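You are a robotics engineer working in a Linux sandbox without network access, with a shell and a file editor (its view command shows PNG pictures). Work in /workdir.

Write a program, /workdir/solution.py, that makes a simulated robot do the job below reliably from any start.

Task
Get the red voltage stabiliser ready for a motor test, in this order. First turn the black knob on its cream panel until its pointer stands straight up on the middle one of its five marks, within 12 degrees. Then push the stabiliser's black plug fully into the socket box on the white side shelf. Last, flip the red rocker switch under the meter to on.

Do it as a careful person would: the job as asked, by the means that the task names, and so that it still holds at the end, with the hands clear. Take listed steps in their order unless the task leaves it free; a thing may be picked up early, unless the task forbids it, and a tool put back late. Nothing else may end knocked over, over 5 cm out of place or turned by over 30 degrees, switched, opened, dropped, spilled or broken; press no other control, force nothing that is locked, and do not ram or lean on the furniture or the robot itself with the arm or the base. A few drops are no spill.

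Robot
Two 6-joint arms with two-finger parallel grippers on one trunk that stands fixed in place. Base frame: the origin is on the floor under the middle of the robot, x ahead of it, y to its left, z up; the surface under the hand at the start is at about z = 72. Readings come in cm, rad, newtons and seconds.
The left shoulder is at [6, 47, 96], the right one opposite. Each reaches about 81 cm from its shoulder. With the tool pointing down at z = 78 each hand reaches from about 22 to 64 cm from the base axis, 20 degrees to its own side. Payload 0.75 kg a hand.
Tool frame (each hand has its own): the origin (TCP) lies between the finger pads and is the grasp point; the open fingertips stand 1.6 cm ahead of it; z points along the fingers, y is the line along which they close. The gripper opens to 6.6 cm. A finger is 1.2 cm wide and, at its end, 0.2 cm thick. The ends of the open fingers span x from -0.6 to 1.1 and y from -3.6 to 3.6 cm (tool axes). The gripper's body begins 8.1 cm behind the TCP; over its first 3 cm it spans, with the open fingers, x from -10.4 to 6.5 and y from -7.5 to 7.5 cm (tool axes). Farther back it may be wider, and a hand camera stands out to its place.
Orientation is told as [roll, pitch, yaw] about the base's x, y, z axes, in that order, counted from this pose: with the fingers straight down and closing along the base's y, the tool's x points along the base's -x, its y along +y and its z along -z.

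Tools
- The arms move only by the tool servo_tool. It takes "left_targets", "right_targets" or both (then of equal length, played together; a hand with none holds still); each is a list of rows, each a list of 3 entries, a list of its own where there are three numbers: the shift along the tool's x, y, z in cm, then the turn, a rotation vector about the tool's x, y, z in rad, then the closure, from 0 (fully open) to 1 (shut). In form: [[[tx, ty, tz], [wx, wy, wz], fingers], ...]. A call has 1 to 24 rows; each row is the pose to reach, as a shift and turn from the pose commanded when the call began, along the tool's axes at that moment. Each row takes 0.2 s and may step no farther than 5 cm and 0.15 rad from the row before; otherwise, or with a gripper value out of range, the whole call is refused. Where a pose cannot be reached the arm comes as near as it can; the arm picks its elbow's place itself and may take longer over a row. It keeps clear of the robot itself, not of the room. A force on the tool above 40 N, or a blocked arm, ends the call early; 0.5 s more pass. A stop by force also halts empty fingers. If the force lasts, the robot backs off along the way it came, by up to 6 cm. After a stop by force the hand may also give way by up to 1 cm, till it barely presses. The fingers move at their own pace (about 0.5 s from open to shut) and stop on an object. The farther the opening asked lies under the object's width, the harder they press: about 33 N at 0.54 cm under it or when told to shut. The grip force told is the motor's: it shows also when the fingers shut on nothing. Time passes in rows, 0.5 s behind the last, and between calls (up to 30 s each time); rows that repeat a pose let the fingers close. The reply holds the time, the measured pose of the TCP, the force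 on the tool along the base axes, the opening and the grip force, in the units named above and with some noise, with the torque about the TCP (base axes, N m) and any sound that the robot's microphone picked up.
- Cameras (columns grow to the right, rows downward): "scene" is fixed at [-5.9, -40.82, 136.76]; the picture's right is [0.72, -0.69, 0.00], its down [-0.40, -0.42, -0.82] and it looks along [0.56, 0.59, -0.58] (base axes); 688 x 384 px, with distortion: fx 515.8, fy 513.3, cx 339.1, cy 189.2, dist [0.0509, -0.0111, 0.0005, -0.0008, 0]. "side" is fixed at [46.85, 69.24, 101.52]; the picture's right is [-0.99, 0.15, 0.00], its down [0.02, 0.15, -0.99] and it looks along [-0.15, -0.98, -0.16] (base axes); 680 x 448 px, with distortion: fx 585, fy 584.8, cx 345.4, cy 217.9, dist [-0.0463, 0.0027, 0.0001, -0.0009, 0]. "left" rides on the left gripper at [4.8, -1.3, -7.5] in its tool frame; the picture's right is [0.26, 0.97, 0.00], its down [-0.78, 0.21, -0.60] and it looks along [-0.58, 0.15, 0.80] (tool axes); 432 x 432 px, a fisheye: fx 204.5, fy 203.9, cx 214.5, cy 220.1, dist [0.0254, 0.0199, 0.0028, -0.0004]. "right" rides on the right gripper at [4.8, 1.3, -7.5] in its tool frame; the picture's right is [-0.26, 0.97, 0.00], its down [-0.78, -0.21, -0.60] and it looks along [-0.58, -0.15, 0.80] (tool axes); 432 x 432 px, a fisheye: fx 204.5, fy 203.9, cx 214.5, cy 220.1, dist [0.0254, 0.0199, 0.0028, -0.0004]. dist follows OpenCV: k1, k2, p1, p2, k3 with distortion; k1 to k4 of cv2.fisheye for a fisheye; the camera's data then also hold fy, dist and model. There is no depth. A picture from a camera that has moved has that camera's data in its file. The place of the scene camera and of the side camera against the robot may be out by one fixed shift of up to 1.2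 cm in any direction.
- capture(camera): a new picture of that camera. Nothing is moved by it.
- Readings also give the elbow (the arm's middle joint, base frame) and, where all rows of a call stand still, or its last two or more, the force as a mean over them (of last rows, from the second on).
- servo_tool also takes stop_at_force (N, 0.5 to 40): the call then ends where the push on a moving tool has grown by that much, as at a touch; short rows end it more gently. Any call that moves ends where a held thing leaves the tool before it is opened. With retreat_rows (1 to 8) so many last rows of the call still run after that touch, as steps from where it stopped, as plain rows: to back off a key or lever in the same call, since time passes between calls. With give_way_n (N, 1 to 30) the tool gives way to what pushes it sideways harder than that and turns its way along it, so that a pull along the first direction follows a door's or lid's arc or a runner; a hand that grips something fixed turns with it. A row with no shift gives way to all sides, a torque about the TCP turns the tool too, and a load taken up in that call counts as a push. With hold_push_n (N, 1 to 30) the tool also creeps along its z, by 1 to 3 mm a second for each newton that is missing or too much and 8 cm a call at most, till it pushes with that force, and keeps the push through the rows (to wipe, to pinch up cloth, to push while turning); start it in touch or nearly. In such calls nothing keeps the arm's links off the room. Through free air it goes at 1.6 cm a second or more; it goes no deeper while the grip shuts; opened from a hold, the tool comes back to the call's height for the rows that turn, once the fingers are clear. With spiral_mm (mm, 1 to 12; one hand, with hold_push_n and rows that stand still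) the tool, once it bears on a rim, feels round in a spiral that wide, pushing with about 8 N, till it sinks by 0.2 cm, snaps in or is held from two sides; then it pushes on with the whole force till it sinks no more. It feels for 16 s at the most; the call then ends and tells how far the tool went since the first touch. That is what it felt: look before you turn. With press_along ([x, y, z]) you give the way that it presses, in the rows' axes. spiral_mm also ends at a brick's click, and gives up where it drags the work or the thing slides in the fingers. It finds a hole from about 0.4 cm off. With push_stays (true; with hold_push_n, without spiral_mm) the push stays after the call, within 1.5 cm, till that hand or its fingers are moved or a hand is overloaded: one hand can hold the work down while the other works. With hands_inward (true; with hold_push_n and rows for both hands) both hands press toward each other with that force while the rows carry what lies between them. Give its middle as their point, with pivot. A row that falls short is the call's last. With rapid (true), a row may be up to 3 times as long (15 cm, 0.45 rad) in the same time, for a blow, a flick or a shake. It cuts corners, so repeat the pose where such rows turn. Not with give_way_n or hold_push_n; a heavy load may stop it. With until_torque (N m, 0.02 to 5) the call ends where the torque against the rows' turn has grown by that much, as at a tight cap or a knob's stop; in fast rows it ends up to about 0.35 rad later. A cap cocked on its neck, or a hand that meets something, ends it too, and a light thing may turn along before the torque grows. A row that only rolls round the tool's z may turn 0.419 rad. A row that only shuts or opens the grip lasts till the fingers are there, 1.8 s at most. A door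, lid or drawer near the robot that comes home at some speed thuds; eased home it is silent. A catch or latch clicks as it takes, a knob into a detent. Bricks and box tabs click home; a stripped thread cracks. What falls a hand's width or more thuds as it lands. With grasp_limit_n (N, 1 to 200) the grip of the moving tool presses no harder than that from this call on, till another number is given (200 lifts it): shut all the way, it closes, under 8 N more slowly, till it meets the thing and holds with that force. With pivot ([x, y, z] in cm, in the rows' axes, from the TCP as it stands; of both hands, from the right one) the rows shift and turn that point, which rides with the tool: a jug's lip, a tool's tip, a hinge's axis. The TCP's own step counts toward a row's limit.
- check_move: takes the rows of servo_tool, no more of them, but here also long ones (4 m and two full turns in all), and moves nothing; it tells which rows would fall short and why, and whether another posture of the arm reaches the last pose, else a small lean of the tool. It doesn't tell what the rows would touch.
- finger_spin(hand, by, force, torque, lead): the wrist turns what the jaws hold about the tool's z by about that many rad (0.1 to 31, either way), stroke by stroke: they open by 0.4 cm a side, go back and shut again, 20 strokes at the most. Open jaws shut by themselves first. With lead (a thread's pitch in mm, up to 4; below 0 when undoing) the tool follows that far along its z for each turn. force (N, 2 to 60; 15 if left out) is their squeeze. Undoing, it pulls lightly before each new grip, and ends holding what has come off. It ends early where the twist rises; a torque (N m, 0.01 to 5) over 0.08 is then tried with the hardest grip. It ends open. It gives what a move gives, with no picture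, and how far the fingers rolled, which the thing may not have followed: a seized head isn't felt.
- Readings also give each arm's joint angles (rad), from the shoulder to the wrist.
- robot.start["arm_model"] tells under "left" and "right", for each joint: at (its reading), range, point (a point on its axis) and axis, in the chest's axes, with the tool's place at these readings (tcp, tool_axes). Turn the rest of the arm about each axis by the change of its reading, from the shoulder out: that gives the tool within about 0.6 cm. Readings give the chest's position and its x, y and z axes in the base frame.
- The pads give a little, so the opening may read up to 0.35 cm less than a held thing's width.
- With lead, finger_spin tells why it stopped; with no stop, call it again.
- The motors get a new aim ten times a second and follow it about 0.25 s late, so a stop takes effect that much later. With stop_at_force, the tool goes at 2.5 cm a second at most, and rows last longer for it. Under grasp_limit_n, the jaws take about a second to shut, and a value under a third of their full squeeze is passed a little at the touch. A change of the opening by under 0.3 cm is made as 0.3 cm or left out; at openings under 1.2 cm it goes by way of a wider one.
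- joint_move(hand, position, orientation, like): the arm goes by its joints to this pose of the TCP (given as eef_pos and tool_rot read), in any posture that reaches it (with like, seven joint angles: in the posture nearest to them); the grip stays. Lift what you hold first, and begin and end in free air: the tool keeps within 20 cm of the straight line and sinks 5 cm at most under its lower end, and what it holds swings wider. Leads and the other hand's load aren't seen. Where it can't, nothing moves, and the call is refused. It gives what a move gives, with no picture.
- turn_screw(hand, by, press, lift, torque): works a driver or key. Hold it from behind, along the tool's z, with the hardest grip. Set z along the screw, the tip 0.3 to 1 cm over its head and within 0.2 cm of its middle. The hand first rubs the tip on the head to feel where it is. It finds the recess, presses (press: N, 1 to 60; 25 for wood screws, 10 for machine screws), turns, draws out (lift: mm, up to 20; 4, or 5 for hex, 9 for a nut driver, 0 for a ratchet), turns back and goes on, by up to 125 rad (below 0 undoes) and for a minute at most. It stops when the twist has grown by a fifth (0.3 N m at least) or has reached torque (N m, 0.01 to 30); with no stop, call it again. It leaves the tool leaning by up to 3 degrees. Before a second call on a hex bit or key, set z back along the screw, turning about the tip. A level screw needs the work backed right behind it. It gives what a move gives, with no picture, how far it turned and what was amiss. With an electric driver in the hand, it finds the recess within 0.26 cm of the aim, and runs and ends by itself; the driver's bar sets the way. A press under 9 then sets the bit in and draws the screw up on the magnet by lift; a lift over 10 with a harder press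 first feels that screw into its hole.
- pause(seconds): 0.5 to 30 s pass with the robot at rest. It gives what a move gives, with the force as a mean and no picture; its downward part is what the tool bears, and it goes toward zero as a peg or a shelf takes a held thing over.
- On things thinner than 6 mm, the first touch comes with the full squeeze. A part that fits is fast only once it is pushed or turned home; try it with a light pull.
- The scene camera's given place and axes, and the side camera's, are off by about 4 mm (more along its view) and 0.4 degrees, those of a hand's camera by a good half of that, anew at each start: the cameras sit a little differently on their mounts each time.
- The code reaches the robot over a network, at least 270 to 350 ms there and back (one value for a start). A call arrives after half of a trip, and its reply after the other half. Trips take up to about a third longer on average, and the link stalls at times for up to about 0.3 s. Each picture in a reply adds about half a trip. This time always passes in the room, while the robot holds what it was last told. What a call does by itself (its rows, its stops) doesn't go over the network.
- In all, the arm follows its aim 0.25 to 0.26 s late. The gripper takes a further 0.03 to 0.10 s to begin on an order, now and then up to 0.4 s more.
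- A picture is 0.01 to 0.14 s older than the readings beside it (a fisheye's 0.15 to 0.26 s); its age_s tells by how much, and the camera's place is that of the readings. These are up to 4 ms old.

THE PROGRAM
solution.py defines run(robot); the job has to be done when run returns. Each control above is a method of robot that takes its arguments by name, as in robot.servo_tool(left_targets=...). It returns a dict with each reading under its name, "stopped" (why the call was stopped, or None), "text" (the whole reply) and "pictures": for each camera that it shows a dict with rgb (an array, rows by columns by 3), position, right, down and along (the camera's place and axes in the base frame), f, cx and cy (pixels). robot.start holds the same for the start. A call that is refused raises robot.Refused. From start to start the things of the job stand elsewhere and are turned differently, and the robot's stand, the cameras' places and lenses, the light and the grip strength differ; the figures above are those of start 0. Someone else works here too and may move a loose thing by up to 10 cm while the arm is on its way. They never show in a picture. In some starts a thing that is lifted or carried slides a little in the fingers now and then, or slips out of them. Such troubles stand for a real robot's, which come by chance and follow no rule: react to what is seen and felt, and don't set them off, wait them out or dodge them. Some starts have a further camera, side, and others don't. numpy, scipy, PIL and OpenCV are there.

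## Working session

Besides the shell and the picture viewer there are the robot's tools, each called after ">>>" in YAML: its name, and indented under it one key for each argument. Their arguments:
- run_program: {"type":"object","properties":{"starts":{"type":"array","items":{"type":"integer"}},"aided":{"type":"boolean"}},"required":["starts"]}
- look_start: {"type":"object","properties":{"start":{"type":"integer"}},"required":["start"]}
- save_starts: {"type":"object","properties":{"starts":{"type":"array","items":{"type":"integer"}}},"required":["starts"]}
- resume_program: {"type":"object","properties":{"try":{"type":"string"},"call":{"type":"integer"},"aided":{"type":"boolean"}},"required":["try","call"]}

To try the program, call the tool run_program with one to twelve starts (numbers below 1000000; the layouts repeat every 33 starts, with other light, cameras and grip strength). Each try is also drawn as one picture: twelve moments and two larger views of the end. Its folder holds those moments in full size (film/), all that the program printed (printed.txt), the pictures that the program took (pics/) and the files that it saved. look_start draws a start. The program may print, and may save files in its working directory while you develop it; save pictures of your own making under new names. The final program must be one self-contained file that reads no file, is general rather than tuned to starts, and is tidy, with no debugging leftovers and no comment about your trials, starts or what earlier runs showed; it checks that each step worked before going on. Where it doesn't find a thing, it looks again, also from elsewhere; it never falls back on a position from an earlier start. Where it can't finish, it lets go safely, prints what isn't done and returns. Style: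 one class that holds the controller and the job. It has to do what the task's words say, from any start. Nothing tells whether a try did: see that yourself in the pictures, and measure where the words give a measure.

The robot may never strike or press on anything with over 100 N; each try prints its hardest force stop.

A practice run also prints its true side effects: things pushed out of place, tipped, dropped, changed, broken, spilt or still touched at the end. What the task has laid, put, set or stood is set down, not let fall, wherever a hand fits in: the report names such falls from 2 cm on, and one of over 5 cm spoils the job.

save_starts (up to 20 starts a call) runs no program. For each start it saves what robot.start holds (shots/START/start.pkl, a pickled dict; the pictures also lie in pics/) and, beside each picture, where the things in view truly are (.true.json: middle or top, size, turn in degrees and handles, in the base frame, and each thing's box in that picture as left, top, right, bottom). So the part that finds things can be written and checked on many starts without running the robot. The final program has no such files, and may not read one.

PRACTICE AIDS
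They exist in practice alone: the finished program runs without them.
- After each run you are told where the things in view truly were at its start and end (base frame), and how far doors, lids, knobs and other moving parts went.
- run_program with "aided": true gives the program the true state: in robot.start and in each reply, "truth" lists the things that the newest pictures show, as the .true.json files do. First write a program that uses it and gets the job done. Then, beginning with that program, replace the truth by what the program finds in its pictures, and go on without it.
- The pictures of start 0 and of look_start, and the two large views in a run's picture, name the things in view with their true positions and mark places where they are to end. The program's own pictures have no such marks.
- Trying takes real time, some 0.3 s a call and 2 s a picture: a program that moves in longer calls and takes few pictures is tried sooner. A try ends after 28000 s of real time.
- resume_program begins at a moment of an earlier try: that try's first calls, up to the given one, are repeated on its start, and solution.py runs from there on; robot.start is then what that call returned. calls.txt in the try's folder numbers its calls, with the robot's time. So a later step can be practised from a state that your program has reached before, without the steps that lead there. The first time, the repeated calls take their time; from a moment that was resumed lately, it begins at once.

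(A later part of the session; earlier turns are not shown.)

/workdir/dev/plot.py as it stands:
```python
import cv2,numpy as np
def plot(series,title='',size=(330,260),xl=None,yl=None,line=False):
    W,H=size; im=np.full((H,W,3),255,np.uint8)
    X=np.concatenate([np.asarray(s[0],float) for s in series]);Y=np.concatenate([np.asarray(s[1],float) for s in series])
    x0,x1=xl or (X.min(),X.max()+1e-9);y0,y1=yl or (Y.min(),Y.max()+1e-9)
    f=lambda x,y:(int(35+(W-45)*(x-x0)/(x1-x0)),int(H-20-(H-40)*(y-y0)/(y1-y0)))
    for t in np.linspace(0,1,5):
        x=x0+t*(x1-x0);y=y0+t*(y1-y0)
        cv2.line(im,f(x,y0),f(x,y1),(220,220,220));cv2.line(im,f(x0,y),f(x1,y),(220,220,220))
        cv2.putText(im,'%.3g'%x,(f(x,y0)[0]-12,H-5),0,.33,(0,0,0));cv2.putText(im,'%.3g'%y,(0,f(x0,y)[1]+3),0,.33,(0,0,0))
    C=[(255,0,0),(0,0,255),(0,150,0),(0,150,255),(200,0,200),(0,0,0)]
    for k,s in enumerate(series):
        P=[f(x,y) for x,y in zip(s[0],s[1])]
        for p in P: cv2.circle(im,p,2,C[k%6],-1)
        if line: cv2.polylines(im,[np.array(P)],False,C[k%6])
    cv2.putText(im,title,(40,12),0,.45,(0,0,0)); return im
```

```bash
cd /workdir && cat src/50_look* src/60_knob* src/65_find* src/80_switch* src/90_run*
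```

```text
    # ------------------------------------------------------------------------ looking

    def hand_view(self, arm, pic):
        q = self.joints(arm, camera_place(pic) @ inv(arm.told_mount))
        view = make_view(pic, forward(arm, q) @ arm.mount)
        view.arm, view.read = arm, q - arm.offset
        hide_fingers(view, forward(arm, q), self.opening(arm))
        return view

    def look(self, arm):
        return self.hand_view(arm, self.robot.capture(camera=arm.hand)["pictures"][arm.hand])

    def room_views(self):
        """What the fixed cameras show now."""
        pics = [self.robot.capture(camera=name)["pictures"][name]
                for name in self.robot.start["pictures"] if name not in HANDS]
        return [make_view(pic, camera_place(pic)) for pic in pics]

    def view_from(self, arm, target, heading, turns, pitches, distances):
        """Point the hand at a target from the first of these sides that is in reach."""
        return self.visit(arm, [aimed(target, heading + turn * DEG, pitch * DEG, distance)
                                for distance in distances for turn in turns for pitch in pitches])

    def fit(self, view, shape, guess, spread, radius):
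        """Find a shape near a guess: gives its pose and how well it fits."""
        T, fit, shown = locate(view, shape, guess, spread, radius)
        return T, fit * min(shown + 0.5, 1)

    def fit_mount(self, arm):
        """Find out from the open fingers in its picture where the camera sits on the hand."""
        view = make_view(self.robot.start["pictures"][arm.hand], arm.told_mount)
        shifts = itertools.product(np.linspace(-0.6, 0.6, 5), np.linspace(-0.6, 0.6, 5), (-0.4, 0, 0.4))
        fits = [refine(view, finger_shape, T, [0.25] * 3 + [0.005] * 3, np.eye(4))
                for _, T, _ in search(view, finger_shape, [pose(shift) for shift in shifts], 1, 3, 1)]
        T, fit, _ = max(fits, key=lambda found: found[1])
        arm.mount = inv(T) @ arm.told_mount if fit > 0.55 else arm.told_mount

    def calibrate(self):
        """Fit both arms' joint offsets, and the level panel and socket, to all sightings."""
        def placed(T, change):
            return pose(T[:3, 3] + change[:3], pose(turn=UP * change[3])[:3, :3] @ T[:3, :3])

        def misses(x):
            things = {"panel": placed(self.panel, x[12:16]), "socket": placed(self.socket, x[16:])}
            rows = [x[:12] / 0.03, x[12:] / np.tile((5, 5, 5, 0.3), 2),
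                    [(things["panel"][2, 3] - BENCH) / 0.3, (things["socket"][2, 3] - SOCKET_TOP) / 0.4]]
            for arm, read, name, seen in self.sightings:
                T = forward(arm, read + (x[:6] if arm is self.left else x[6:12])) @ arm.mount @ seen
                middle = pose((0, 8 * (name == "panel"), 0))
                spread = np.repeat([0.06 + 0.006 * np.linalg.norm(seen[:3, 3]), 0.012], 3)
                miss = twist(things[name] @ middle, T @ middle) / spread
                rows.append(miss / (1 + (miss / 3) ** 2) ** 0.25)
            return np.concatenate(rows)

        x = least_squares(misses, np.r_[self.left.offset, self.right.offset, np.zeros(8)]).x
        self.left.offset, self.right.offset = x[:6], x[6:12]
        self.panel, self.socket = placed(self.panel, x[12:16]), placed(self.socket, x[16:])

    def note(self, view, name, T):
        """Take a sighting into the calibration; gives the thing's pose as this view now has it."""
        seen = inv(view.place) @ T
        self.sightings.append((view.arm, view.read, name, seen))
        self.calibrate()
        view.arm.calibrated = True
        view.place = forward(view.arm, view.read + view.arm.offset) @ view.arm.mount
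        return view.place @ seen

    def sighted(self, name):
        return sum(sighting[2] == name for sighting in self.sightings)

    def forget(self, name):
        self.sightings = [sighting for sighting in self.sightings if sighting[2] != name]

    def see_panel(self, arm):
        """Look at the panel from where the hand is: gives the view and the panel's pose, or None."""
        view = self.look(arm)
        if not self.sighted("panel"):
            spread, radius = (4, 2, 4, 0.08, 0.25, 0.08), 90
        elif not arm.calibrated:
            spread, radius = (2, 2, 2, 0.08, 0.08, 0.08), 60
        else:
            spread, radius = (0.8, 0.8, 0.8, 0.04, 0.04, 0.04), 30
        T, fit = self.fit(view, panel_shape, self.panel, spread, radius)
        return view, self.note(view, "panel", T) if fit > 0.58 else None

    def panel_at_hand(self, arm):
        """The panel's pose as the hand sees it just before it touches a control."""
        panel = self.see_panel(arm)[1]
        if panel is None:
            raise RuntimeError("the panel isn't where it was")
        return panel

    def study_panel(self, arm):
        """Look at the panel from afar and then from nearer, from other sides if it isn't found."""
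        for distance, pitches in ((17, (50, 40, 60)), (9, (40, 50, 30))):
            for turns in ((0, 15, -15, 30, -30), (25, 45, 60), (-25, -45, -60)):
                target, heading = apply(self.panel, (0, 8, 0)), bearing(-self.panel[:3, 2])
                if (self.view_from(arm, target, heading, turns, pitches, (distance, distance + 4))
                        and self.see_panel(arm)[1] is not None):
                    break
            else:
                self.forget("panel")
                raise RuntimeError("the stabiliser's panel wasn't found")

    def read_panel(self, arm, reader, spot):
        """What `reader` makes of a spot on the panel, from where the hand is or else from other sides."""
        for side in (None, (0, 35), (15, 45), (-15, 45), (0, 55)):
            target, heading = apply(self.panel, spot), bearing(-self.panel[:3, 2])
            if side is None or self.view_from(arm, target, heading + side[0] * DEG,
                                              (0, 10, -10, 20, -20, 35, -35), side[1:], (6, 9)):
                view, panel = self.see_panel(arm)
                reading = None if panel is None else reader(view, panel)
                if reading is not None:
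                    return reading
        raise RuntimeError("the panel can't be read")

    def find_socket(self, views):
        """The likeliest socket in these pictures: level, its x axis pointing away from the stabiliser."""
        def near(point):
            return np.linalg.norm(point - self.panel[:3, 3]) < 55 and 18 < point[0] < 80

        stances = [pose(UP * SOCKET_TOP, UP * turn * DEG) for turn in range(0, 180, 10)]
        found = agreed([scan(view, socket_shape, stances, near, [1.5] * 3 + [0.05] * 3) for view in views], 0.35)
        if not found:
            raise RuntimeError("no socket is in sight")
        T = min(found, key=lambda T: sum(gap(T, U)[0] < 4 for U in self.false_sockets))
        return facing(T[:3, 3], UP, T[:3, 0] * np.sign(T[:3, 0] @ (T[:3, 3] - self.panel[:3, 3])))

    def see_socket(self, arm, view=None):
        view = view or self.look(arm)
        spread, radius = [([2] * 3 + [0.08, 0.08, 0.15], 60), ([0.6] * 3 + [0.03] * 3, 25),
                          ([0.25] * 3 + [0.01] * 3, 10)][min(self.sighted("socket"), 2)]
        T, fit = self.fit(view, socket_shape, self.socket, spread, radius)
        return self.note(view, "socket", T) if fit > 0.5 else None

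    def study_socket(self, arm):
        """Look at the socket from afar and then from nearer, from other sides if it isn't found."""
        for distance in (16, 7):
            for turns in ((0, 15, -15), (25, 40), (-25, -40)):
                target = self.socket[:3, 3]
                if (self.view_from(arm, target, bearing(target - arm.shoulder), turns, (55, 48, 65),
                                   (distance, distance + 3, distance + 6))
                        and self.see_socket(arm) is not None):
                    break
            else:
                self.forget("socket")
                self.false_sockets.append(self.socket)
                raise RuntimeError("the socket wasn't found")

    def survey(self):
        """Find the stabiliser and the socket roughly, unless a hand has seen them from close by."""
        if self.sighted("panel") and self.sighted("socket"):
            return
        if self.panel is None:
            views = [self.hand_view(self.arms[HANDS.index(name)], pic) if name in HANDS
                     else make_view(pic, camera_place(pic)) for name, pic in self.robot.start["pictures"].items()]
        else:
            views = self.room_views() + [self.look(arm) for arm in self.arms] + self.side_views()
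        if not self.sighted("panel"):
            self.panel = find_case(views)
        if not self.sighted("socket"):
            self.socket = self.find_socket(views)

    def side_views(self):
        """Pictures that each hand takes from high up, ahead and to its own side."""
        views = []
        for arm in self.arms:
            for turn in (50, 20):
                heading = -np.sign(arm.shoulder[1]) * turn * DEG
                place = arm.shoulder + (36 * np.cos(heading), 36 * np.sin(heading), 3)
                if self.view_from(arm, place, heading, (0,), (75, 65), (0, 4)):
                    views.append(self.look(arm))
            self.park(arm)
        return views

    # ------------------------------------------------------------------------ the knob

    def knob_plan(self, arm, panel, turn):
        """The best way to turn the knob clockwise: merit, first posture, pitch and middle roll."""
        options = []
        for pitch, middle in itertools.product((35, 28, 42), range(-30, 31, 10)):
            grips = [knob_grip(panel, pitch * DEG, middle * DEG + part * turn) for part in (0.5, 0.25, 0, -0.25, -0.5)]
            merit, q = self.plan(arm, [backed(grips[0], 4)] + grips + [backed(grips[-1], 4)])
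            options.append((merit - 0.01 * abs(middle) - 0.03 * abs(pitch - 35), q, pitch * DEG, middle * DEG))
        return max(options, key=lambda option: option[0])

    def turn_knob(self, arm, turn):
        _, q, pitch, middle = self.knob_plan(arm, self.panel, turn)
        if q is None or not self.travel(arm, q):
            raise RuntimeError("the knob is out of reach")
        panel = self.panel_at_hand(arm)
        grips = [knob_grip(panel, pitch, middle + part * turn) for part in np.linspace(0.5, -0.5, 9)]
        self.glide(arm, backed(grips[0], 1.5))
        self.settle(arm, grips[0])
        self.set_fingers(arm, SHUT)
        if 2.5 < self.opening(arm) < 4.2:
            self.glide(arm, *grips[1:], free=False)
        self.let_go(arm)

    def set_knob(self):
        """Turn the knob stroke by stroke until its pointer is seen to stand straight up."""
        arm = max(self.arms, key=lambda arm: self.knob_plan(arm, self.panel, 40 * DEG)[0])
        self.study_panel(arm)
        for stroke in range(8):
            angle = self.read_panel(arm, pointer_angle, KNOB)
            if abs(angle) < (5 if stroke < 5 else 8) * DEG:
                self.knob_set = True
                return
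            self.turn_knob(arm, -angle / np.ceil(abs(angle) / (48 * DEG)))
        raise RuntimeError("the knob doesn't come to its middle mark")

    # ------------------------------------------------------------------------ finding the plug

    def plug_candidates(self, views, middle, radius, level=BENCH, leaning=False):
        """What looks like the plug round `middle`, upright or leaning, on the bench or on the shelf."""
        def within(point, more=0):
            aside = apply(inv(self.socket), point)[0]
            low, high = (-100, 6 if leaning else BENCH_EDGE + 1) if level == BENCH else (BENCH_EDGE, 9)
            return np.linalg.norm(point - middle) < radius and point[0] > 16 and low - more < aside < high + more

        leans = [(0.6 * np.cos(way), 0.6 * np.sin(way), 0) for way in np.arange(8) * 45 * DEG if leaning]
        stances = [pose(UP * (level + PIN_END - 0.4 * leaning), UP * turn * DEG) @ pose(turn=lean)
                   for turn in range(0, 360, 15) for lean in leans + [(0, 0, 0)]]
        spread = [1.5] * 3 + [0.15 if leaning else 0.05] * 3
        found = agreed([[(fit, T) for fit, T in scan(view, plug_shape, stances, lambda p: within(p, 3), spread)
                         if within(T[:3, 3])] for view in views], 0.45)
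        solids = [(self.panel, *CASE)] + [(self.socket, *box) for box in FURNITURE]
        return [T for T in found if min(box_distance(T[:3, 3], *solid) for solid in solids) > 0]

    def see_plug(self, view, guess, play=1):
        spread = play * np.array([0.6, 0.6, 0.35, 0.1, 0.06, 0.15])
        return self.fit(view, plug_shape, guess, spread, int(20 * play))

    def confirm_plug(self, arm, first, guess):
        """Look at a supposed plug from a second side: gives how well both pictures agree on it, and its pose."""
        target = guess[:3, 3]
        heading = bearing(target - first.place[:3, 3])
        if not self.view_from(arm, target, heading, (35, -35, 25, -25, 50, -50, 10, -10), (55, 65, 45), (7, 10, 14)):
            return 0, guess
        second, options = self.look(arm), []
        for turn in (0, np.pi):
            T, fit = self.see_plug(first, guess @ pose(turn=UP * turn))
            U, other = self.see_plug(second, T)
            far, askew = gap(T, U)
            options.append((fit + other - abs(fit - other) / 3 - 0.1 * far - 0.5 * askew, U))
        return max(options, key=lambda option: option[0])

    def plug_sightings(self, arm, views):
        """Look where the hand last had the plug, where the fixed cameras show it, and then all round."""
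        last = [] if self.plug is None else [self.plug]
        places = [np.r_[T[:2, 3], BENCH + 2] for T in last]
        places += [T[:3, 3] for T in self.plug_candidates(views, self.panel[:3, 3], 50)[:2]]
        places += [apply(self.socket, (x, y, -1)) for x, y in ((-6, 9), (-6, -3), (-18, 11), (-18, 0), (-30, 11))]
        for tried, target in enumerate(places):
            if not self.view_from(arm, target, bearing(target - arm.shoulder),
                                  (0, 20, -20, 40, -40), (60, 50, 70), (10, 13, 18)):
                continue
            view = self.look(arm)
            ways = [(BENCH, False), (BENCH, True), (SHELF, True)][:3 if last or tried > 1 else 1]
            guesses = [T for way in ways for T in self.plug_candidates([view], target, 16, *way)[:3]]
            fits = [self.see_plug(view, T) for T in guesses + last[tried:]]
            for guess, fit in sorted(fits, key=lambda found: -found[1])[:2]:
                if fit > 0.55:
                    yield self.confirm_plug(arm, view, guess)

    def find_plug(self, arm, views):
        """Take the plug's pose from the first sure sighting, or else from the best one."""
        best, plug = 1.0, None
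        for score, T in self.plug_sightings(arm, views):
            if score > best:
                best, plug = score, T
            if best > 1.2:
                break
        if plug is None:
            raise RuntimeError("the plug wasn't found")
        self.plug = plug

    # ------------------------------------------------------------------------ the switch

    def rocker_plan(self, arm):
        """The best way to press the rocker: merit, first posture, the tool's pitch and heading."""
        options = []
        for pitch, turn in itertools.product((34, 28, 39), (0, 12, -12, 24, -24)):
            touch = rocker_touch(self.panel, pitch * DEG, turn * DEG, 0.3)
            merit, q = self.plan(arm, [backed(touch, 5), touch], 2)
            options.append((merit - 0.02 * abs(turn), q, pitch * DEG, turn * DEG))
        return max(options, key=lambda option: option[0])

    def press_rocker(self, arm):
        """Poke the rocker's upper half with the shut fingertips, deeper each time, until it clicks.

        The first stroke stops short of it. Each stroke aims off by as much as the one before has strayed.
        """
        _, q, pitch, turn = self.rocker_plan(arm)
        if q is None or not self.travel(arm, q):
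            raise RuntimeError("the switch is out of reach")
        panel = aim = self.panel_at_hand(arm)
        self.set_fingers(arm, SHUT)
        for height in (1.5, 0.35, 0.1, -0.15):
            self.glide(arm, rocker_touch(aim, pitch, turn, 3), free=False)
            touch = rocker_touch(aim, pitch, turn, height)
            if self.heard or not self.glide(arm, touch, free=False, step=0.4) or self.heard:
                break
            strayed = apply(inv(panel) @ self.tool(arm), FINGERTIP) - ROCKER - ROCKER_ON
            aim = aim @ pose(-strayed * (1, 1, 0))
        self.glide(arm, rocker_touch(panel, pitch, turn, 2))
        self.let_go(arm, SHUT)

    def switch_on(self):
        """Make sure that the knob is still set, then press the rocker until the lamp is lit."""
        arm = max(self.arms, key=lambda arm: self.rocker_plan(arm)[0])
        self.study_panel(arm)
        if abs(self.read_panel(arm, pointer_angle, KNOB)) > 10 * DEG:
            self.knob_set = False
            raise RuntimeError("the knob has left its mark")
        for _ in range(3):
            self.press_rocker(arm)
            if self.read_panel(arm, lamp_lit, LAMP):
                self.powered = True
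                return
        raise RuntimeError("the lamp stays dark")

    # ------------------------------------------------------------------------ the job

    def steps_left(self):
        steps = [(self.knob_set, self.set_knob, "the knob isn't set"),
                 (self.latched, self.plug_in, "the plug isn't in"),
                 (self.powered, self.switch_on, "the switch isn't on")]
        return [(step, text) for done, step, text in steps if not done]

    def clear_hands(self):
        """Set down what a hand holds, and take both arms out of the way."""
        for arm in self.arms:
            if arm.holding and not self.latched:
                self.stand_plug(arm, self.stands(self.plug, self.socket_grips()))
            if arm.closure:
                self.let_go(arm)
        for arm in self.arms:
            self.park(arm)

    def attempt(self, step, *arguments):
        """Run a step; tells whether it went through."""
        try:
            step(*arguments)
        except (RuntimeError, self.robot.Refused) as trouble:
            print("Trouble:", trouble)
            self.troubles += 1
            return False
        return True

    def do(self):
        """Do the first step that is still open, and start it afresh if something goes wrong."""
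        for arm in self.arms:
            self.fit_mount(arm)
        smooth = self.attempt(self.survey)
        for _ in range(16):
            if not self.steps_left() or self.troubles >= PATIENCE:
                break
            smooth = (self.attempt(self.clear_hands) and (smooth or self.attempt(self.survey))
                      and self.attempt(self.steps_left()[0][0]))
        if not self.attempt(self.clear_hands):
            for arm in self.arms:
                self.attempt(self.let_go, arm)
                self.attempt(self.park, arm)
        for _, text in self.steps_left():
            print("Not done:", text)


def run(robot):
    Job(robot).do()
```

```bash
cd /workdir && cat dev/tr.py dev/hook.py dev/w.py dev/lib.py dev/build.sh; ls runs | tail -30; cat runs/039_start314/printed.txt | head -80
```

```text
exec(open('dev/lib.py').read())
L=loadlog(sys.argv[1]); C=[l for l in L if 'call' in l]; a0=int(sys.argv[2]); a1=int(sys.argv[3]) if len(sys.argv)>3 else 999
for k,l in enumerate(C):
    if not a0<=k<=a1: continue
    r=l['rep']; p=[t for t in r.get('truth') or [] if t['name']=='stabiliser plug']; ps=' plug %s y%.0f t%.0f'%(p[0]['centre'],p[0]['yaw'],p[0]['tilt']) if p else ''
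    if l['call']=='capture': print(k,'  cap',l['kw']['camera'],ps); continue
    h='left' if 'left_targets' in l['kw'] or l['kw'].get('hand')=='left' else 'right'; T=tool_reading(r,h)
    print(k,h[0],len(l['kw'].get(h+'_targets',[])),'t%.0f'%r['clock'],T[:3,3].round(1),'az%.0f tilt%.0f'%(bearing(T[:3,2])/DEG,np.arccos(-T[2,2])/DEG),'op',r[h+'_opening'],'F',r[h+'_contact_force'],{a:b for a,b in l['kw'].items() if 'targets' not in a and a!='press_along'} or '',[x for x in r['text'].split('\n') if 'heard' in x] or '',(r['stopped'] or '')[:70])


# ---- development hooks (never part of the final program)
import pickle, time
np.set_printoptions(precision=2, suppress=True, linewidth=170)
import builtins
def print(*a, **k):
    if a and str(a[0]).startswith(('Trouble', 'Not done', 'left [', 'SUM', 'checkpoint')): builtins.print(*a, **k)
    if 'robot_run' in globals():
        with open('trace.txt', 'a') as f: builtins.print(*a, **k, file=f)
    elif not (a and str(a[0]).startswith(('Trouble', 'Not done', 'left [', 'SUM', 'checkpoint'))): builtins.print(*a, **k)
class Tap:
    def __init__(self, robot):
        globals()['robot_run'] = 1; self._r = robot; self.start = robot.start; self.Refused = robot.Refused; self.log = []; self.truth = {}
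        self._note('start', {}, robot.start)
    def _note(self, name, kw, rep):
        for t in rep.get('truth') or []: self.truth[t['name']] = t
        self.log.append(dict(call=name, kw=kw, rep=dict(rep)))
    def __getattr__(self, name):
        def call(**kw):
            rep = getattr(self._r, name)(**kw); self._note(name, kw, rep)
            if rep.get('stopped'): print('   [call %d %s stopped: %s]' % (len([l for l in self.log if 'call' in l]) - 1, name, rep['stopped']))
            return rep
        return call
def true_frames(T):
    v=T['voltage stabiliser']; a=v['yaw']*DEG; n=np.array([-np.sin(a),np.cos(a),0])
    panel=facing(np.r_[v['centre'][:2],72]+14.55*n,n,np.cross(UP,n))
    socket=pose(np.r_[T['socket']['centre'][:2],73.4],UP*T['socket']['yaw']*DEG)
    p=T['stabiliser plug']; plug=pose(np.r_[p['centre'][:2],p['centre'][2]+.85],UP*p['yaw']*DEG)@pose((0,1.0,0))
    return panel,socket,plug
def watch(job, tap):
    fit0 = job.fit
    def fit(view, shape, guess, spread, radius):
        T, q = fit0(view, shape, guess, spread, radius)
        k = max(i for i, l in enumerate(tap.log) if l.get('call') in ('capture', 'start'))
        d = twist(guess, T)
        tap.log.append(dict(fit=shape.__name__, pic=k, hand=getattr(getattr(view, 'arm', None), 'hand', None), place=view.place.copy(), guess=guess, spread=spread, radius=radius, T=T, q=q, free=np.packbits(view.free > 0)))
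        print('   fit#%d %s q=%.2f moved %s %s' % (len(tap.log) - 1, shape.__name__[:-6], q, d[:3], (d[3:] / DEG).round(1)))
        return T, q
    job.fit = fit
    def traced(name):
        f = getattr(job, name)
        def g(*a, **k):
            print('>', name, *[x.hand if hasattr(x, 'hand') else round(x, 2) for x in a if hasattr(x, 'hand') or isinstance(x, float)], 'call', len([l for l in tap.log if 'call' in l]) - 1)
            return f(*a, **k)
        setattr(job, name, g)
    for name in TRACE:
        if hasattr(job, name): traced(name)
TRACE = 'turn_knob set_knob plug_in switch_on survey find_plug confirm_plug take_plug restand_plug stand_plug push_plug clear_face press_rocker'.split()
def finish(job, tap):
    tap.log.append(dict(end=1, offset=[a.offset for a in job.arms], mount=[a.mount for a in job.arms], panel=job.panel, socket=job.socket))
    print('offsets', *[(a.offset / DEG).round(1) for a in job.arms])
    pickle.dump(tap.log, open('log.pkl', 'wb'))
def checkpoint(job, tap, name, **extra):
    import copy
    state={k:v for k,v in job.__dict__.items() if k!='robot' and not callable(v)}; state['now']={k:v for k,v in job.now.items() if k not in('pictures','truth')}
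    call=len([l for l in tap.log if 'call' in l])-1
    tap.log.append(dict(checkpoint=name,at=call,state=pickle.dumps((state,extra,tap.truth,[k for k in tap.start['pictures']]))))
    print('checkpoint',name,'call',call)
def restore(robot,blob):
    import base64,zlib
    state,extra,truth,cams=pickle.loads(zlib.decompress(base64.b64decode(blob))); tap=Tap(robot); tap.truth=truth; tap.start=dict(robot.start,pictures={k:None for k in cams})
    j=Job.__new__(Job); j.__dict__.update(state); j.robot=tap; watch(j,tap); return j,tap,extra
def rel(j,tap):
    P,S,G=true_frames(tap.truth); S=S if (S[:3,0]@j.socket[:3,0])>0 else S@pose(turn=UP*np.pi)
    d=inv(S)@G; return 'true plug in socket %s yaw %.1f tilt %d'%(d[:3,3],bearing(d[:3,0])/DEG,tap.truth['stabiliser plug']['tilt'])
PATIENCE=3
def run(robot):
    tap=Tap(robot); j=Job(tap); watch(j,tap)
    try: j.do()
    finally:
        finish(j,tap); t=open('trace.txt').read()
        print('SUM',{k:t.count('> '+k) for k in 'turn_knob find_plug confirm_plug restand_plug take_plug push_plug press_rocker'.split()})
import sys,os,pickle,json,glob; sys.path.insert(0,'/workdir/dev')
exec(compile(''.join(open(_f).read() for _f in sorted(glob.glob('/workdir/src/*.py'))),'SRC','exec'))
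exec(open('/workdir/dev/hook.py').read()); exec(open('/workdir/dev/cam.py').read())
from mont import mont
from plot import plot
camT=camera_place; toolT=tool_reading
def loadstart(s):
    st=pickle.load(open(f'/workdir/shots/{s}/start.pkl','rb')); st['truth']=[t for f in glob.glob(f'/workdir/shots/{s}/pics/*.true.json') for t in json.load(open(f))['things']]
    return st
def truth(s): return true_frames({t['name']:t for t in loadstart(s%33)['truth']})
def loadlog(run): return pickle.load(open((glob.glob(f'/workdir/runs/{run}/log.pkl') or glob.glob(f'/workdir/runs/{run}*/log.pkl'))[0],'rb'))
def overlay(view,shape,T,half=None,size=432,gain=1.4,others=(),label=None):
    o,px,n=drawn(view,shape,T)
    c=(px.min(0)+px.max(0))/2; half=half or max(20,(px.max(0)-px.min(0)).max()*.6); k=size/(2*half)
    M=np.array([[k,0,size/2-k*c[0]],[0,k,size/2-k*c[1]]])
    rgb=view.rgb[...,::-1]*gain; rgb=rgb.copy(); rgb[...,0]+=40*(1-view.free)
    im=np.clip(cv2.warpAffine(rgb,M,(size,size),flags=cv2.INTER_CUBIC),0,255).astype(np.uint8)
    for sh,TT,col in list(others)+[(shape,T,None)]:
        o,px,n=drawn(view,sh,TT)
        for p,kind in zip(px,o[:,6]):
            q=M@np.r_[p,1]; cv2.circle(im,(int(q[0]*16),int(q[1]*16)),18,col or [(0,255,0),(0,255,255),(255,0,255)][int(kind)],-1,cv2.LINE_AA,4)
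    if label: cv2.putText(im,label,(3,13),0,.45,(255,255,0))
    return im
def startviews(st,cams=('scene','side','left','right')):
    V={}
    for k in cams:
        v=make_view(st['pictures'][k],camT(st['pictures'][k]))
        if k in HANDS: hide_fingers(v,toolT(st,k),6.6)
        V[k]=v
    return V
def logview(L,i):
    l=L[i]; pic=L[l['pic']]['rep']['pictures'][l['hand']]; v=make_view(pic,l['place']); v.free=np.unpackbits(l['free']).reshape(v.free.shape).astype(np.float32); return v
def showfits(run,ids=None,size=300,cols=5,gain=1.4,out='dev/m.png',half=None):
    L=loadlog(run); ids=ids or [i for i,l in enumerate(L) if 'fit' in l]
    mont([overlay(logview(L,i),globals()[L[i]['fit']],L[i]['T'],size=size,gain=gain,half=half,label='%d q%.2f'%(i,L[i]['q'])) for i in ids],out,cols)
def setq(j,a,q):
    T=forward(a,q); j.now[a.hand+'_joint angles']=np.insert(q*a.sign,2,0); j.now[a.hand+'_eef_pos']=T[:3,3]; j.now[a.hand+'_tool_rot']=Rotation.from_matrix(T[:3,:3]@TOOL_DOWN).as_euler('xyz')
def mock(s):
    st=loadstart(s); j=Job(SimpleNamespace(start=st)); j.now=dict(st); j.panel,j.socket,j.plug=truth(s)
    for a in j.arms:
        a.mount=a.told_mount; inward=-np.sign(a.shoulder[1]); setq(j,a,postures(a,aimed(a.shoulder+(23*np.cos(.4),inward*23*np.sin(.4),8),inward*.4,75*DEG,0))[0])
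    return j
#!/bin/bash
cd /workdir; if [ -n "$1" ]; then cat src/*.py dev/hook.py dev/$1.py > solution.py; else cat src/*.py > solution.py; fi; python -c "import solution"; rm -rf __pycache__
031_start131
032_start131
033_start102
033_start116
033_start2
033_start45
033_start54
033_start57
034_start131
035_start131
036_start131
037_start201
037_start215
037_start219
037_start229
037_start230
037_start263
038_start215
039_start297
039_start298
039_start299
039_start301
039_start302
039_start303
039_start304
039_start305
039_start306
039_start307
039_start308
039_start314
Trouble: the left arm met something on its way
Trouble: the left arm met something on its way
Trouble: the plug wasn't found
Not done: the plug isn't in
Not done: the switch isn't on
SUM {'turn_knob': 2, 'find_plug': 4, 'confirm_plug': 17, 'restand_plug': 3, 'take_plug': 3, 'push_plug': 0, 'press_rocker': 0}
```

```bash
cd /workdir && grep -v "fit#" runs/039_start314/trace.txt | head -60; python dev/tr.py 039_start314 30 130 | cut -c1-170
```

```text
> survey call 0
> set_knob call 2
> turn_knob left 0.72 call 7
> turn_knob left 0.31 call 17
> plug_in call 28
> find_plug left call 36
> confirm_plug left call 39
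> restand_plug call 43
> take_plug left 6.6 call 46
> stand_plug left call 54
> plug_in call 61
> find_plug left call 63
> confirm_plug left call 65
> restand_plug call 67
> take_plug left 6.6 call 68
> stand_plug left call 75
> plug_in call 81
> find_plug left call 83
> confirm_plug left call 85
> confirm_plug left call 89
> confirm_plug left call 96
> confirm_plug left call 100
> confirm_plug left call 106
> restand_plug call 108
> take_plug left 4.8 call 109
> stand_plug left call 119
   [call 120 servo_tool stopped: stopped in row 24 (left hand): the force on the tool passed its limit at 40 N (the readings are from after the stop); the commanded pose is now the measured one]
Trouble: the left arm met something on its way
> stand_plug left call 120
   [call 121 servo_tool stopped: stopped in row 5 (left hand): the arm was blocked; the commanded pose is now the measured one]
Trouble: the left arm met something on its way
> stand_plug left call 121
> survey call 129
> plug_in call 129
> find_plug left call 131
> confirm_plug left call 133
> confirm_plug left call 137
> confirm_plug left call 139
> confirm_plug left call 141
> confirm_plug left call 143
> confirm_plug left call 147
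> confirm_plug left call 149
> confirm_plug left call 153
> confirm_plug left call 161
> confirm_plug left call 166
Trouble: the plug wasn't found
Not done: the plug isn't in
Not done: the switch isn't on
offsets [ 0.   0.1 -0.3 -2.2 -1.2 -0.2] [ 0. -0.  0.  0. -0. -0.]
SUM {'turn_knob': 2, 'find_plug': 4, 'confirm_plug': 17, 'restand_plug': 3, 'take_plug': 3, 'push_plug': 0, 'press_rocker': 0}
30   cap side 
31 l 10 t76 [24.5 41.8 87.5] az-15 tilt24 op 6.6 F [0.1, -0.7, 9.1]   
32   cap left 
33 l 6 t80 [27.1 36.3 84.9] az-34 tilt30 op 6.6 F [-8.9, 6.6, 2.9]   
34 l 0 t81 [28.  39.3 79.9] az-4 tilt25 op 6.6 F [-6.5, 6.9, 2.8] {'hand': 'left', 'position': [28.401869225111408, 39.15918090789102, 80.03074257405888], 'like': [0.4753
35 l 3 t83 [28.  39.3 79.6] az-4 tilt24 op 6.6 F [-9.0, 4.3, 2.6]   
36   cap left 
37 l 0 t91 [26.  29.4 81.7] az-48 tilt22 op 6.6 F [-2.3, -0.3, -8.9] {'hand': 'left', 'position': [26.57229246707768, 28.794608716284124, 82.55512165509585], 'like': [0.6
38 l 5 t93 [25.6 27.9 83.2] az-43 tilt18 op 6.6 F [1.1, 1.8, -11.3]   
39   cap left 
40 l 4 t99 [28.9 29.4 82.4] az-33 tilt24 op 6.6 F [0.5, -4.2, 6.7]   
41 l 0 t100 [30.6 29.2 81.9] az-44 tilt32 op 6.6 F [-0.2, -5.6, 3.3] {'hand': 'left', 'position': [30.55728960412648, 29.34621994262427, 81.8487523943695], 'like': [0.541
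42 l 5 t102 [26.3 29.3 79.8] az-73 tilt33 op 6.6 F [0.1, -3.5, 4.3]   
43   cap left 
44 l 5 t108 [33.2 31.  83.3] az-39 tilt33 op 6.6 F [0.7, 4.2, -2.2]   
45 l 0 t110 [36.6 33.2 87.9] az-16 tilt36 op 6.6 F [0.8, 4.0, -6.4] {'hand': 'left', 'position': [37.11665101383237, 32.8226168118742, 89.14421751314514], 'like': [0.5063
46 l 13 t113 [ 23.5  32.9 103.4] az-34 tilt13 op 6.6 F [2.5, 0.9, -8.8]   
47 l 24 t131 [28.5 25.6 82.8] az155 tilt11 op 6.6 F [-8.6, 8.2, 3.2]   
48 l 4 t133 [28.4 25.5 80.6] az153 tilt13 op 6.6 F [-5.7, 7.8, 4.9]   
49   cap left 
50 l 7 t136 [28.2 26.1 77.8] az144 tilt17 op 6.6 F [-8.5, 8.9, 2.5]   
51   cap left 
52 l 5 t140 [27.4 26.2 75.7] az148 tilt13 op 6.6 F [5.0, -3.1, 4.8]   
53 l 4 t142 [27.4 26.2 75.7] az147 tilt13 op 3.3 F [0.8, -0.4, 2.9]   
54 l 7 t144 [27.5 26.3 78.7] az145 tilt13 op 3.3 F [0.2, 1.4, -10.1]   
55 l 7 t146 [24.7 20.7 78.3] az177 tilt12 op 3.3 F [-6.2, 9.2, 4.5]   
56 l 6 t148 [24.6 20.6 75.8] az177 tilt12 op 3.3 F [5.1, -3.4, 4.5]   
57 l 3 t150 [24.6 20.7 75.8] az177 tilt12 op 3.3 F [0.4, -0.3, -1.3]   
58 l 4 t152 [24.6 20.7 75.8] az177 tilt12 op 6.6 F [-0.2, 1.6, -1.8]   
59 l 8 t154 [25.5 20.8 79.6] az175 tilt12 op 6.6 F [-4.2, 2.1, -10.2]   
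60 l 24 t160 [ 23.9  33.2 103.5] az-29 tilt13 op 6.6 F [6.5, -6.1, 2.9]   
61 l 1 t161 [ 23.8  33.2 103.5] az-29 tilt13 op 6.6 F [6.3, -5.1, 1.9]   
62   cap scene 
63   cap side 
64 l 11 t169 [23.8 23.8 83.4] az-76 tilt19 op 6.6 F [2.6, -1.3, 7.4]   
65   cap left 
66 l 11 t201 [27.3 27.2 80.3] az-75 tilt35 op 6.6 F [-7.7, 6.2, 4.4]   
67   cap left 
68 l 22 t210 [ 23.8  33.1 103.6] az-29 tilt13 op 6.6 F [2.5, 0.1, -8.0]   
69 l 12 t224 [27.9 23.9 80.5] az-0 tilt15 op 6.6 F [3.3, -2.5, 6.6]   
70   cap left 
71 l 7 t227 [29.  24.1 77.8] az6 tilt17 op 6.6 F [-6.2, 7.0, 6.9]   
72   cap left 
73 l 5 t231 [29.5 23.9 75.8] az-1 tilt21 op 6.6 F [2.8, -2.5, 4.3]   
74 l 4 t232 [29.4 23.9 75.8] az-0 tilt21 op 3.3 F [0.6, 2.2, 4.4]   
75 l 7 t235 [29.3 24.  78.9] az0 tilt21 op 3.3 F [-0.4, 4.3, -7.4]   
76 l 11 t238 [31.8 21.1 78.2] az-43 tilt10 op 3.3 F [-9.6, 9.3, 2.4]   
77 l 6 t240 [32.  21.  75.9] az-41 tilt11 op 3.3 F [-1.7, 1.6, 4.7]   
78 l 3 t241 [31.9 21.1 75.9] az-39 tilt10 op 3.3 F [-0.4, 2.9, -3.1]   
79 l 4 t243 [31.8 21.  75.9] az-41 tilt10 op 6.6 F [-1.0, -0.5, -2.1]   
80 l 8 t246 [31.4 21.8 79.7] az-38 tilt10 op 6.6 F [7.1, -9.1, -8.9]   
81 l 12 t249 [ 23.5  33.  103.4] az-32 tilt13 op 6.6 F [1.1, -1.7, -8.8]   
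82   cap scene 
83   cap side 
84 l 11 t257 [29.4 23.6 83.2] az-42 tilt18 op 6.6 F [3.3, -1.2, 7.0]   
85   cap left 
86 l 4 t280 [31.9 26.1 82.2] az-34 tilt26 op 6.6 F [0.7, -3.4, 6.7]   
87 l 0 t282 [31.6 27.1 81.7] az-46 tilt33 op 6.6 F [0.8, -4.3, 3.5] {'hand': 'left', 'position': [31.6213469945068, 27.16152507497555, 81.70407796005098], 'like': [0.5822
88 l 4 t283 [27.5 27.7 80.1] az-66 tilt33 op 6.6 F [1.6, -4.9, 5.1]   
89   cap left 
90 l 3 t288 [27.2 27.9 79.9] az-68 tilt33 op 6.6 F [-9.8, 1.4, 4.1]   
91   cap left 
92 l 4 t293 [29.5 30.1 82.9] az-46 tilt33 op 6.6 F [12.6, -3.0, -5.0]   
93 l 0 t294 [29.7 33.9 86.7] az-24 tilt34 op 6.6 F [11.9, -4.5, -2.7] {'hand': 'left', 'position': [29.678279978349753, 33.88296093958974, 87.17008256799186], 'like': [0.
94 l 9 t297 [17.8 38.3 88.8] az-33 tilt19 op 6.6 F [9.9, -5.4, 0.8]   
95 l 0 t298 [17.7 38.2 88.9] az-33 tilt19 op 6.6 F [5.2, -2.7, -2.3] {'hand': 'left', 'position': [17.888992326070614, 38.029536420010174, 89.21615448874873], 'like': [0.
96   cap left 
97 l 10 t314 [31.1 35.3 89.1] az-18 tilt39 op 6.6 F [-10.8, 1.4, 2.0]   
98 l 0 t315 [31.7 31.3 85.8] az-40 tilt37 op 6.6 F [-11.3, 2.3, 2.3] {'hand': 'left', 'position': [32.080902037173814, 30.997413297512665, 86.15749493938658], 'like': [0.
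99 l 6 t317 [27.5 28.7 80.6] az-80 tilt33 op 6.6 F [-10.4, 0.9, 4.8]   
100   cap left 
101 l 5 t322 [29. 28. 83.] az-54 tilt32 op 6.6 F [11.5, -3.2, -3.8]   
102 l 0 t324 [28.4 28.7 86.4] az-29 tilt34 op 6.6 F [10.5, -5.9, -3.4] {'hand': 'left', 'position': [28.42055371270133, 28.612339104873072, 86.87362028981964], 'like': [0
103 l 11 t327 [21.4 34.4 84.1] az-0 tilt26 op 6.6 F [-2.4, -1.5, 4.5]   
104   cap left 
105 l 12 t333 [30.7 35.2 81.6] az-24 tilt18 op 6.6 F [-9.3, 2.3, 4.1]   
106   cap left 
107 l 22 t365 [29.7 27.2 79.3] az-108 tilt35 op 6.6 F [5.9, -0.2, 6.1]   
108   cap left 
109 l 20 t373 [ 23.7  33.1 103.5] az-31 tilt13 op 6.6 F [2.6, 0.3, -9.0]   
110 l 24 t387 [27.5 26.6 87.4] az-123 tilt28 op 6.6 F [2.4, -1.6, 5.5]   
111 l 13 t391 [29.2 27.3 79.1] az-117 tilt35 op 6.6 F [4.5, -1.5, 3.6]   
112   cap left 
113 l 6 t394 [28.2 26.2 77. ] az-105 tilt41 op 6.6 F [3.6, -3.5, 3.4]   
114 l 3 t395 [28.  26.3 76.9] az-105 tilt41 op 6.6 F [3.3, 0.2, 3.8]   
115   cap left 
116 l 4 t398 [27.8 26.4 76.8] az-106 tilt41 op 4.8 F [-0.3, -0.9, 4.5]   
117 l 6 t401 [27.8 24.6 75.4] az-105 tilt41 op 4.8 F [-7.5, 5.0, 7.4]   
118 l 4 t402 [27.7 24.6 75.4] az-106 tilt41 op 3.3 F [-6.9, 1.1, 6.7]   
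119 l 8 t405 [27.7 24.8 78.7] az-106 tilt40 op 3.3 F [8.5, -2.7, -11.9]   
120 l 24 t411 [26.4 23.  78.6] az-131 tilt40 op 3.3 F [2.0, 1.1, 0.8]   stopped in row 24 (left hand): the force on the tool passed its limit 
121 l 24 t419 [26.  23.7 78.1] az-136 tilt40 op 3.3 F [6.8, -3.3, -2.7]   stopped in row 5 (left hand): the arm was blocked; the commanded pose 
122 l 24 t431 [26.2 21.5 79. ] az-163 tilt35 op 3.33 F [-7.7, 8.2, 1.9]   
123 l 5 t433 [26.2 21.3 79.1] az-168 tilt34 op 3.33 F [-7.6, 7.3, -1.4]   
124 l 6 t435 [26.2 20.9 76.6] az-167 tilt35 op 3.33 F [-9.4, 9.6, 7.8]   
125 l 3 t437 [26.2 20.9 76.6] az-167 tilt35 op 3.33 F [7.6, -6.2, -5.7]   
126 l 4 t438 [26.2 20.9 76.7] az-167 tilt35 op 6.57 F [6.2, -4.7, -3.7]   
127 l 8 t441 [28.5 21.8 80. ] az-167 tilt34 op 6.57 F [-4.3, 2.0, -12.7]   
128 l 24 t446 [ 23.4  33.3 103.7] az-30 tilt14 op 6.6 F [10.1, -6.4, 5.5]   
129 l 1 t448 [ 23.4  33.3 103.6] az-31 tilt13 op 6.6 F [7.2, -6.9, 4.3]   
130   cap scene 
```

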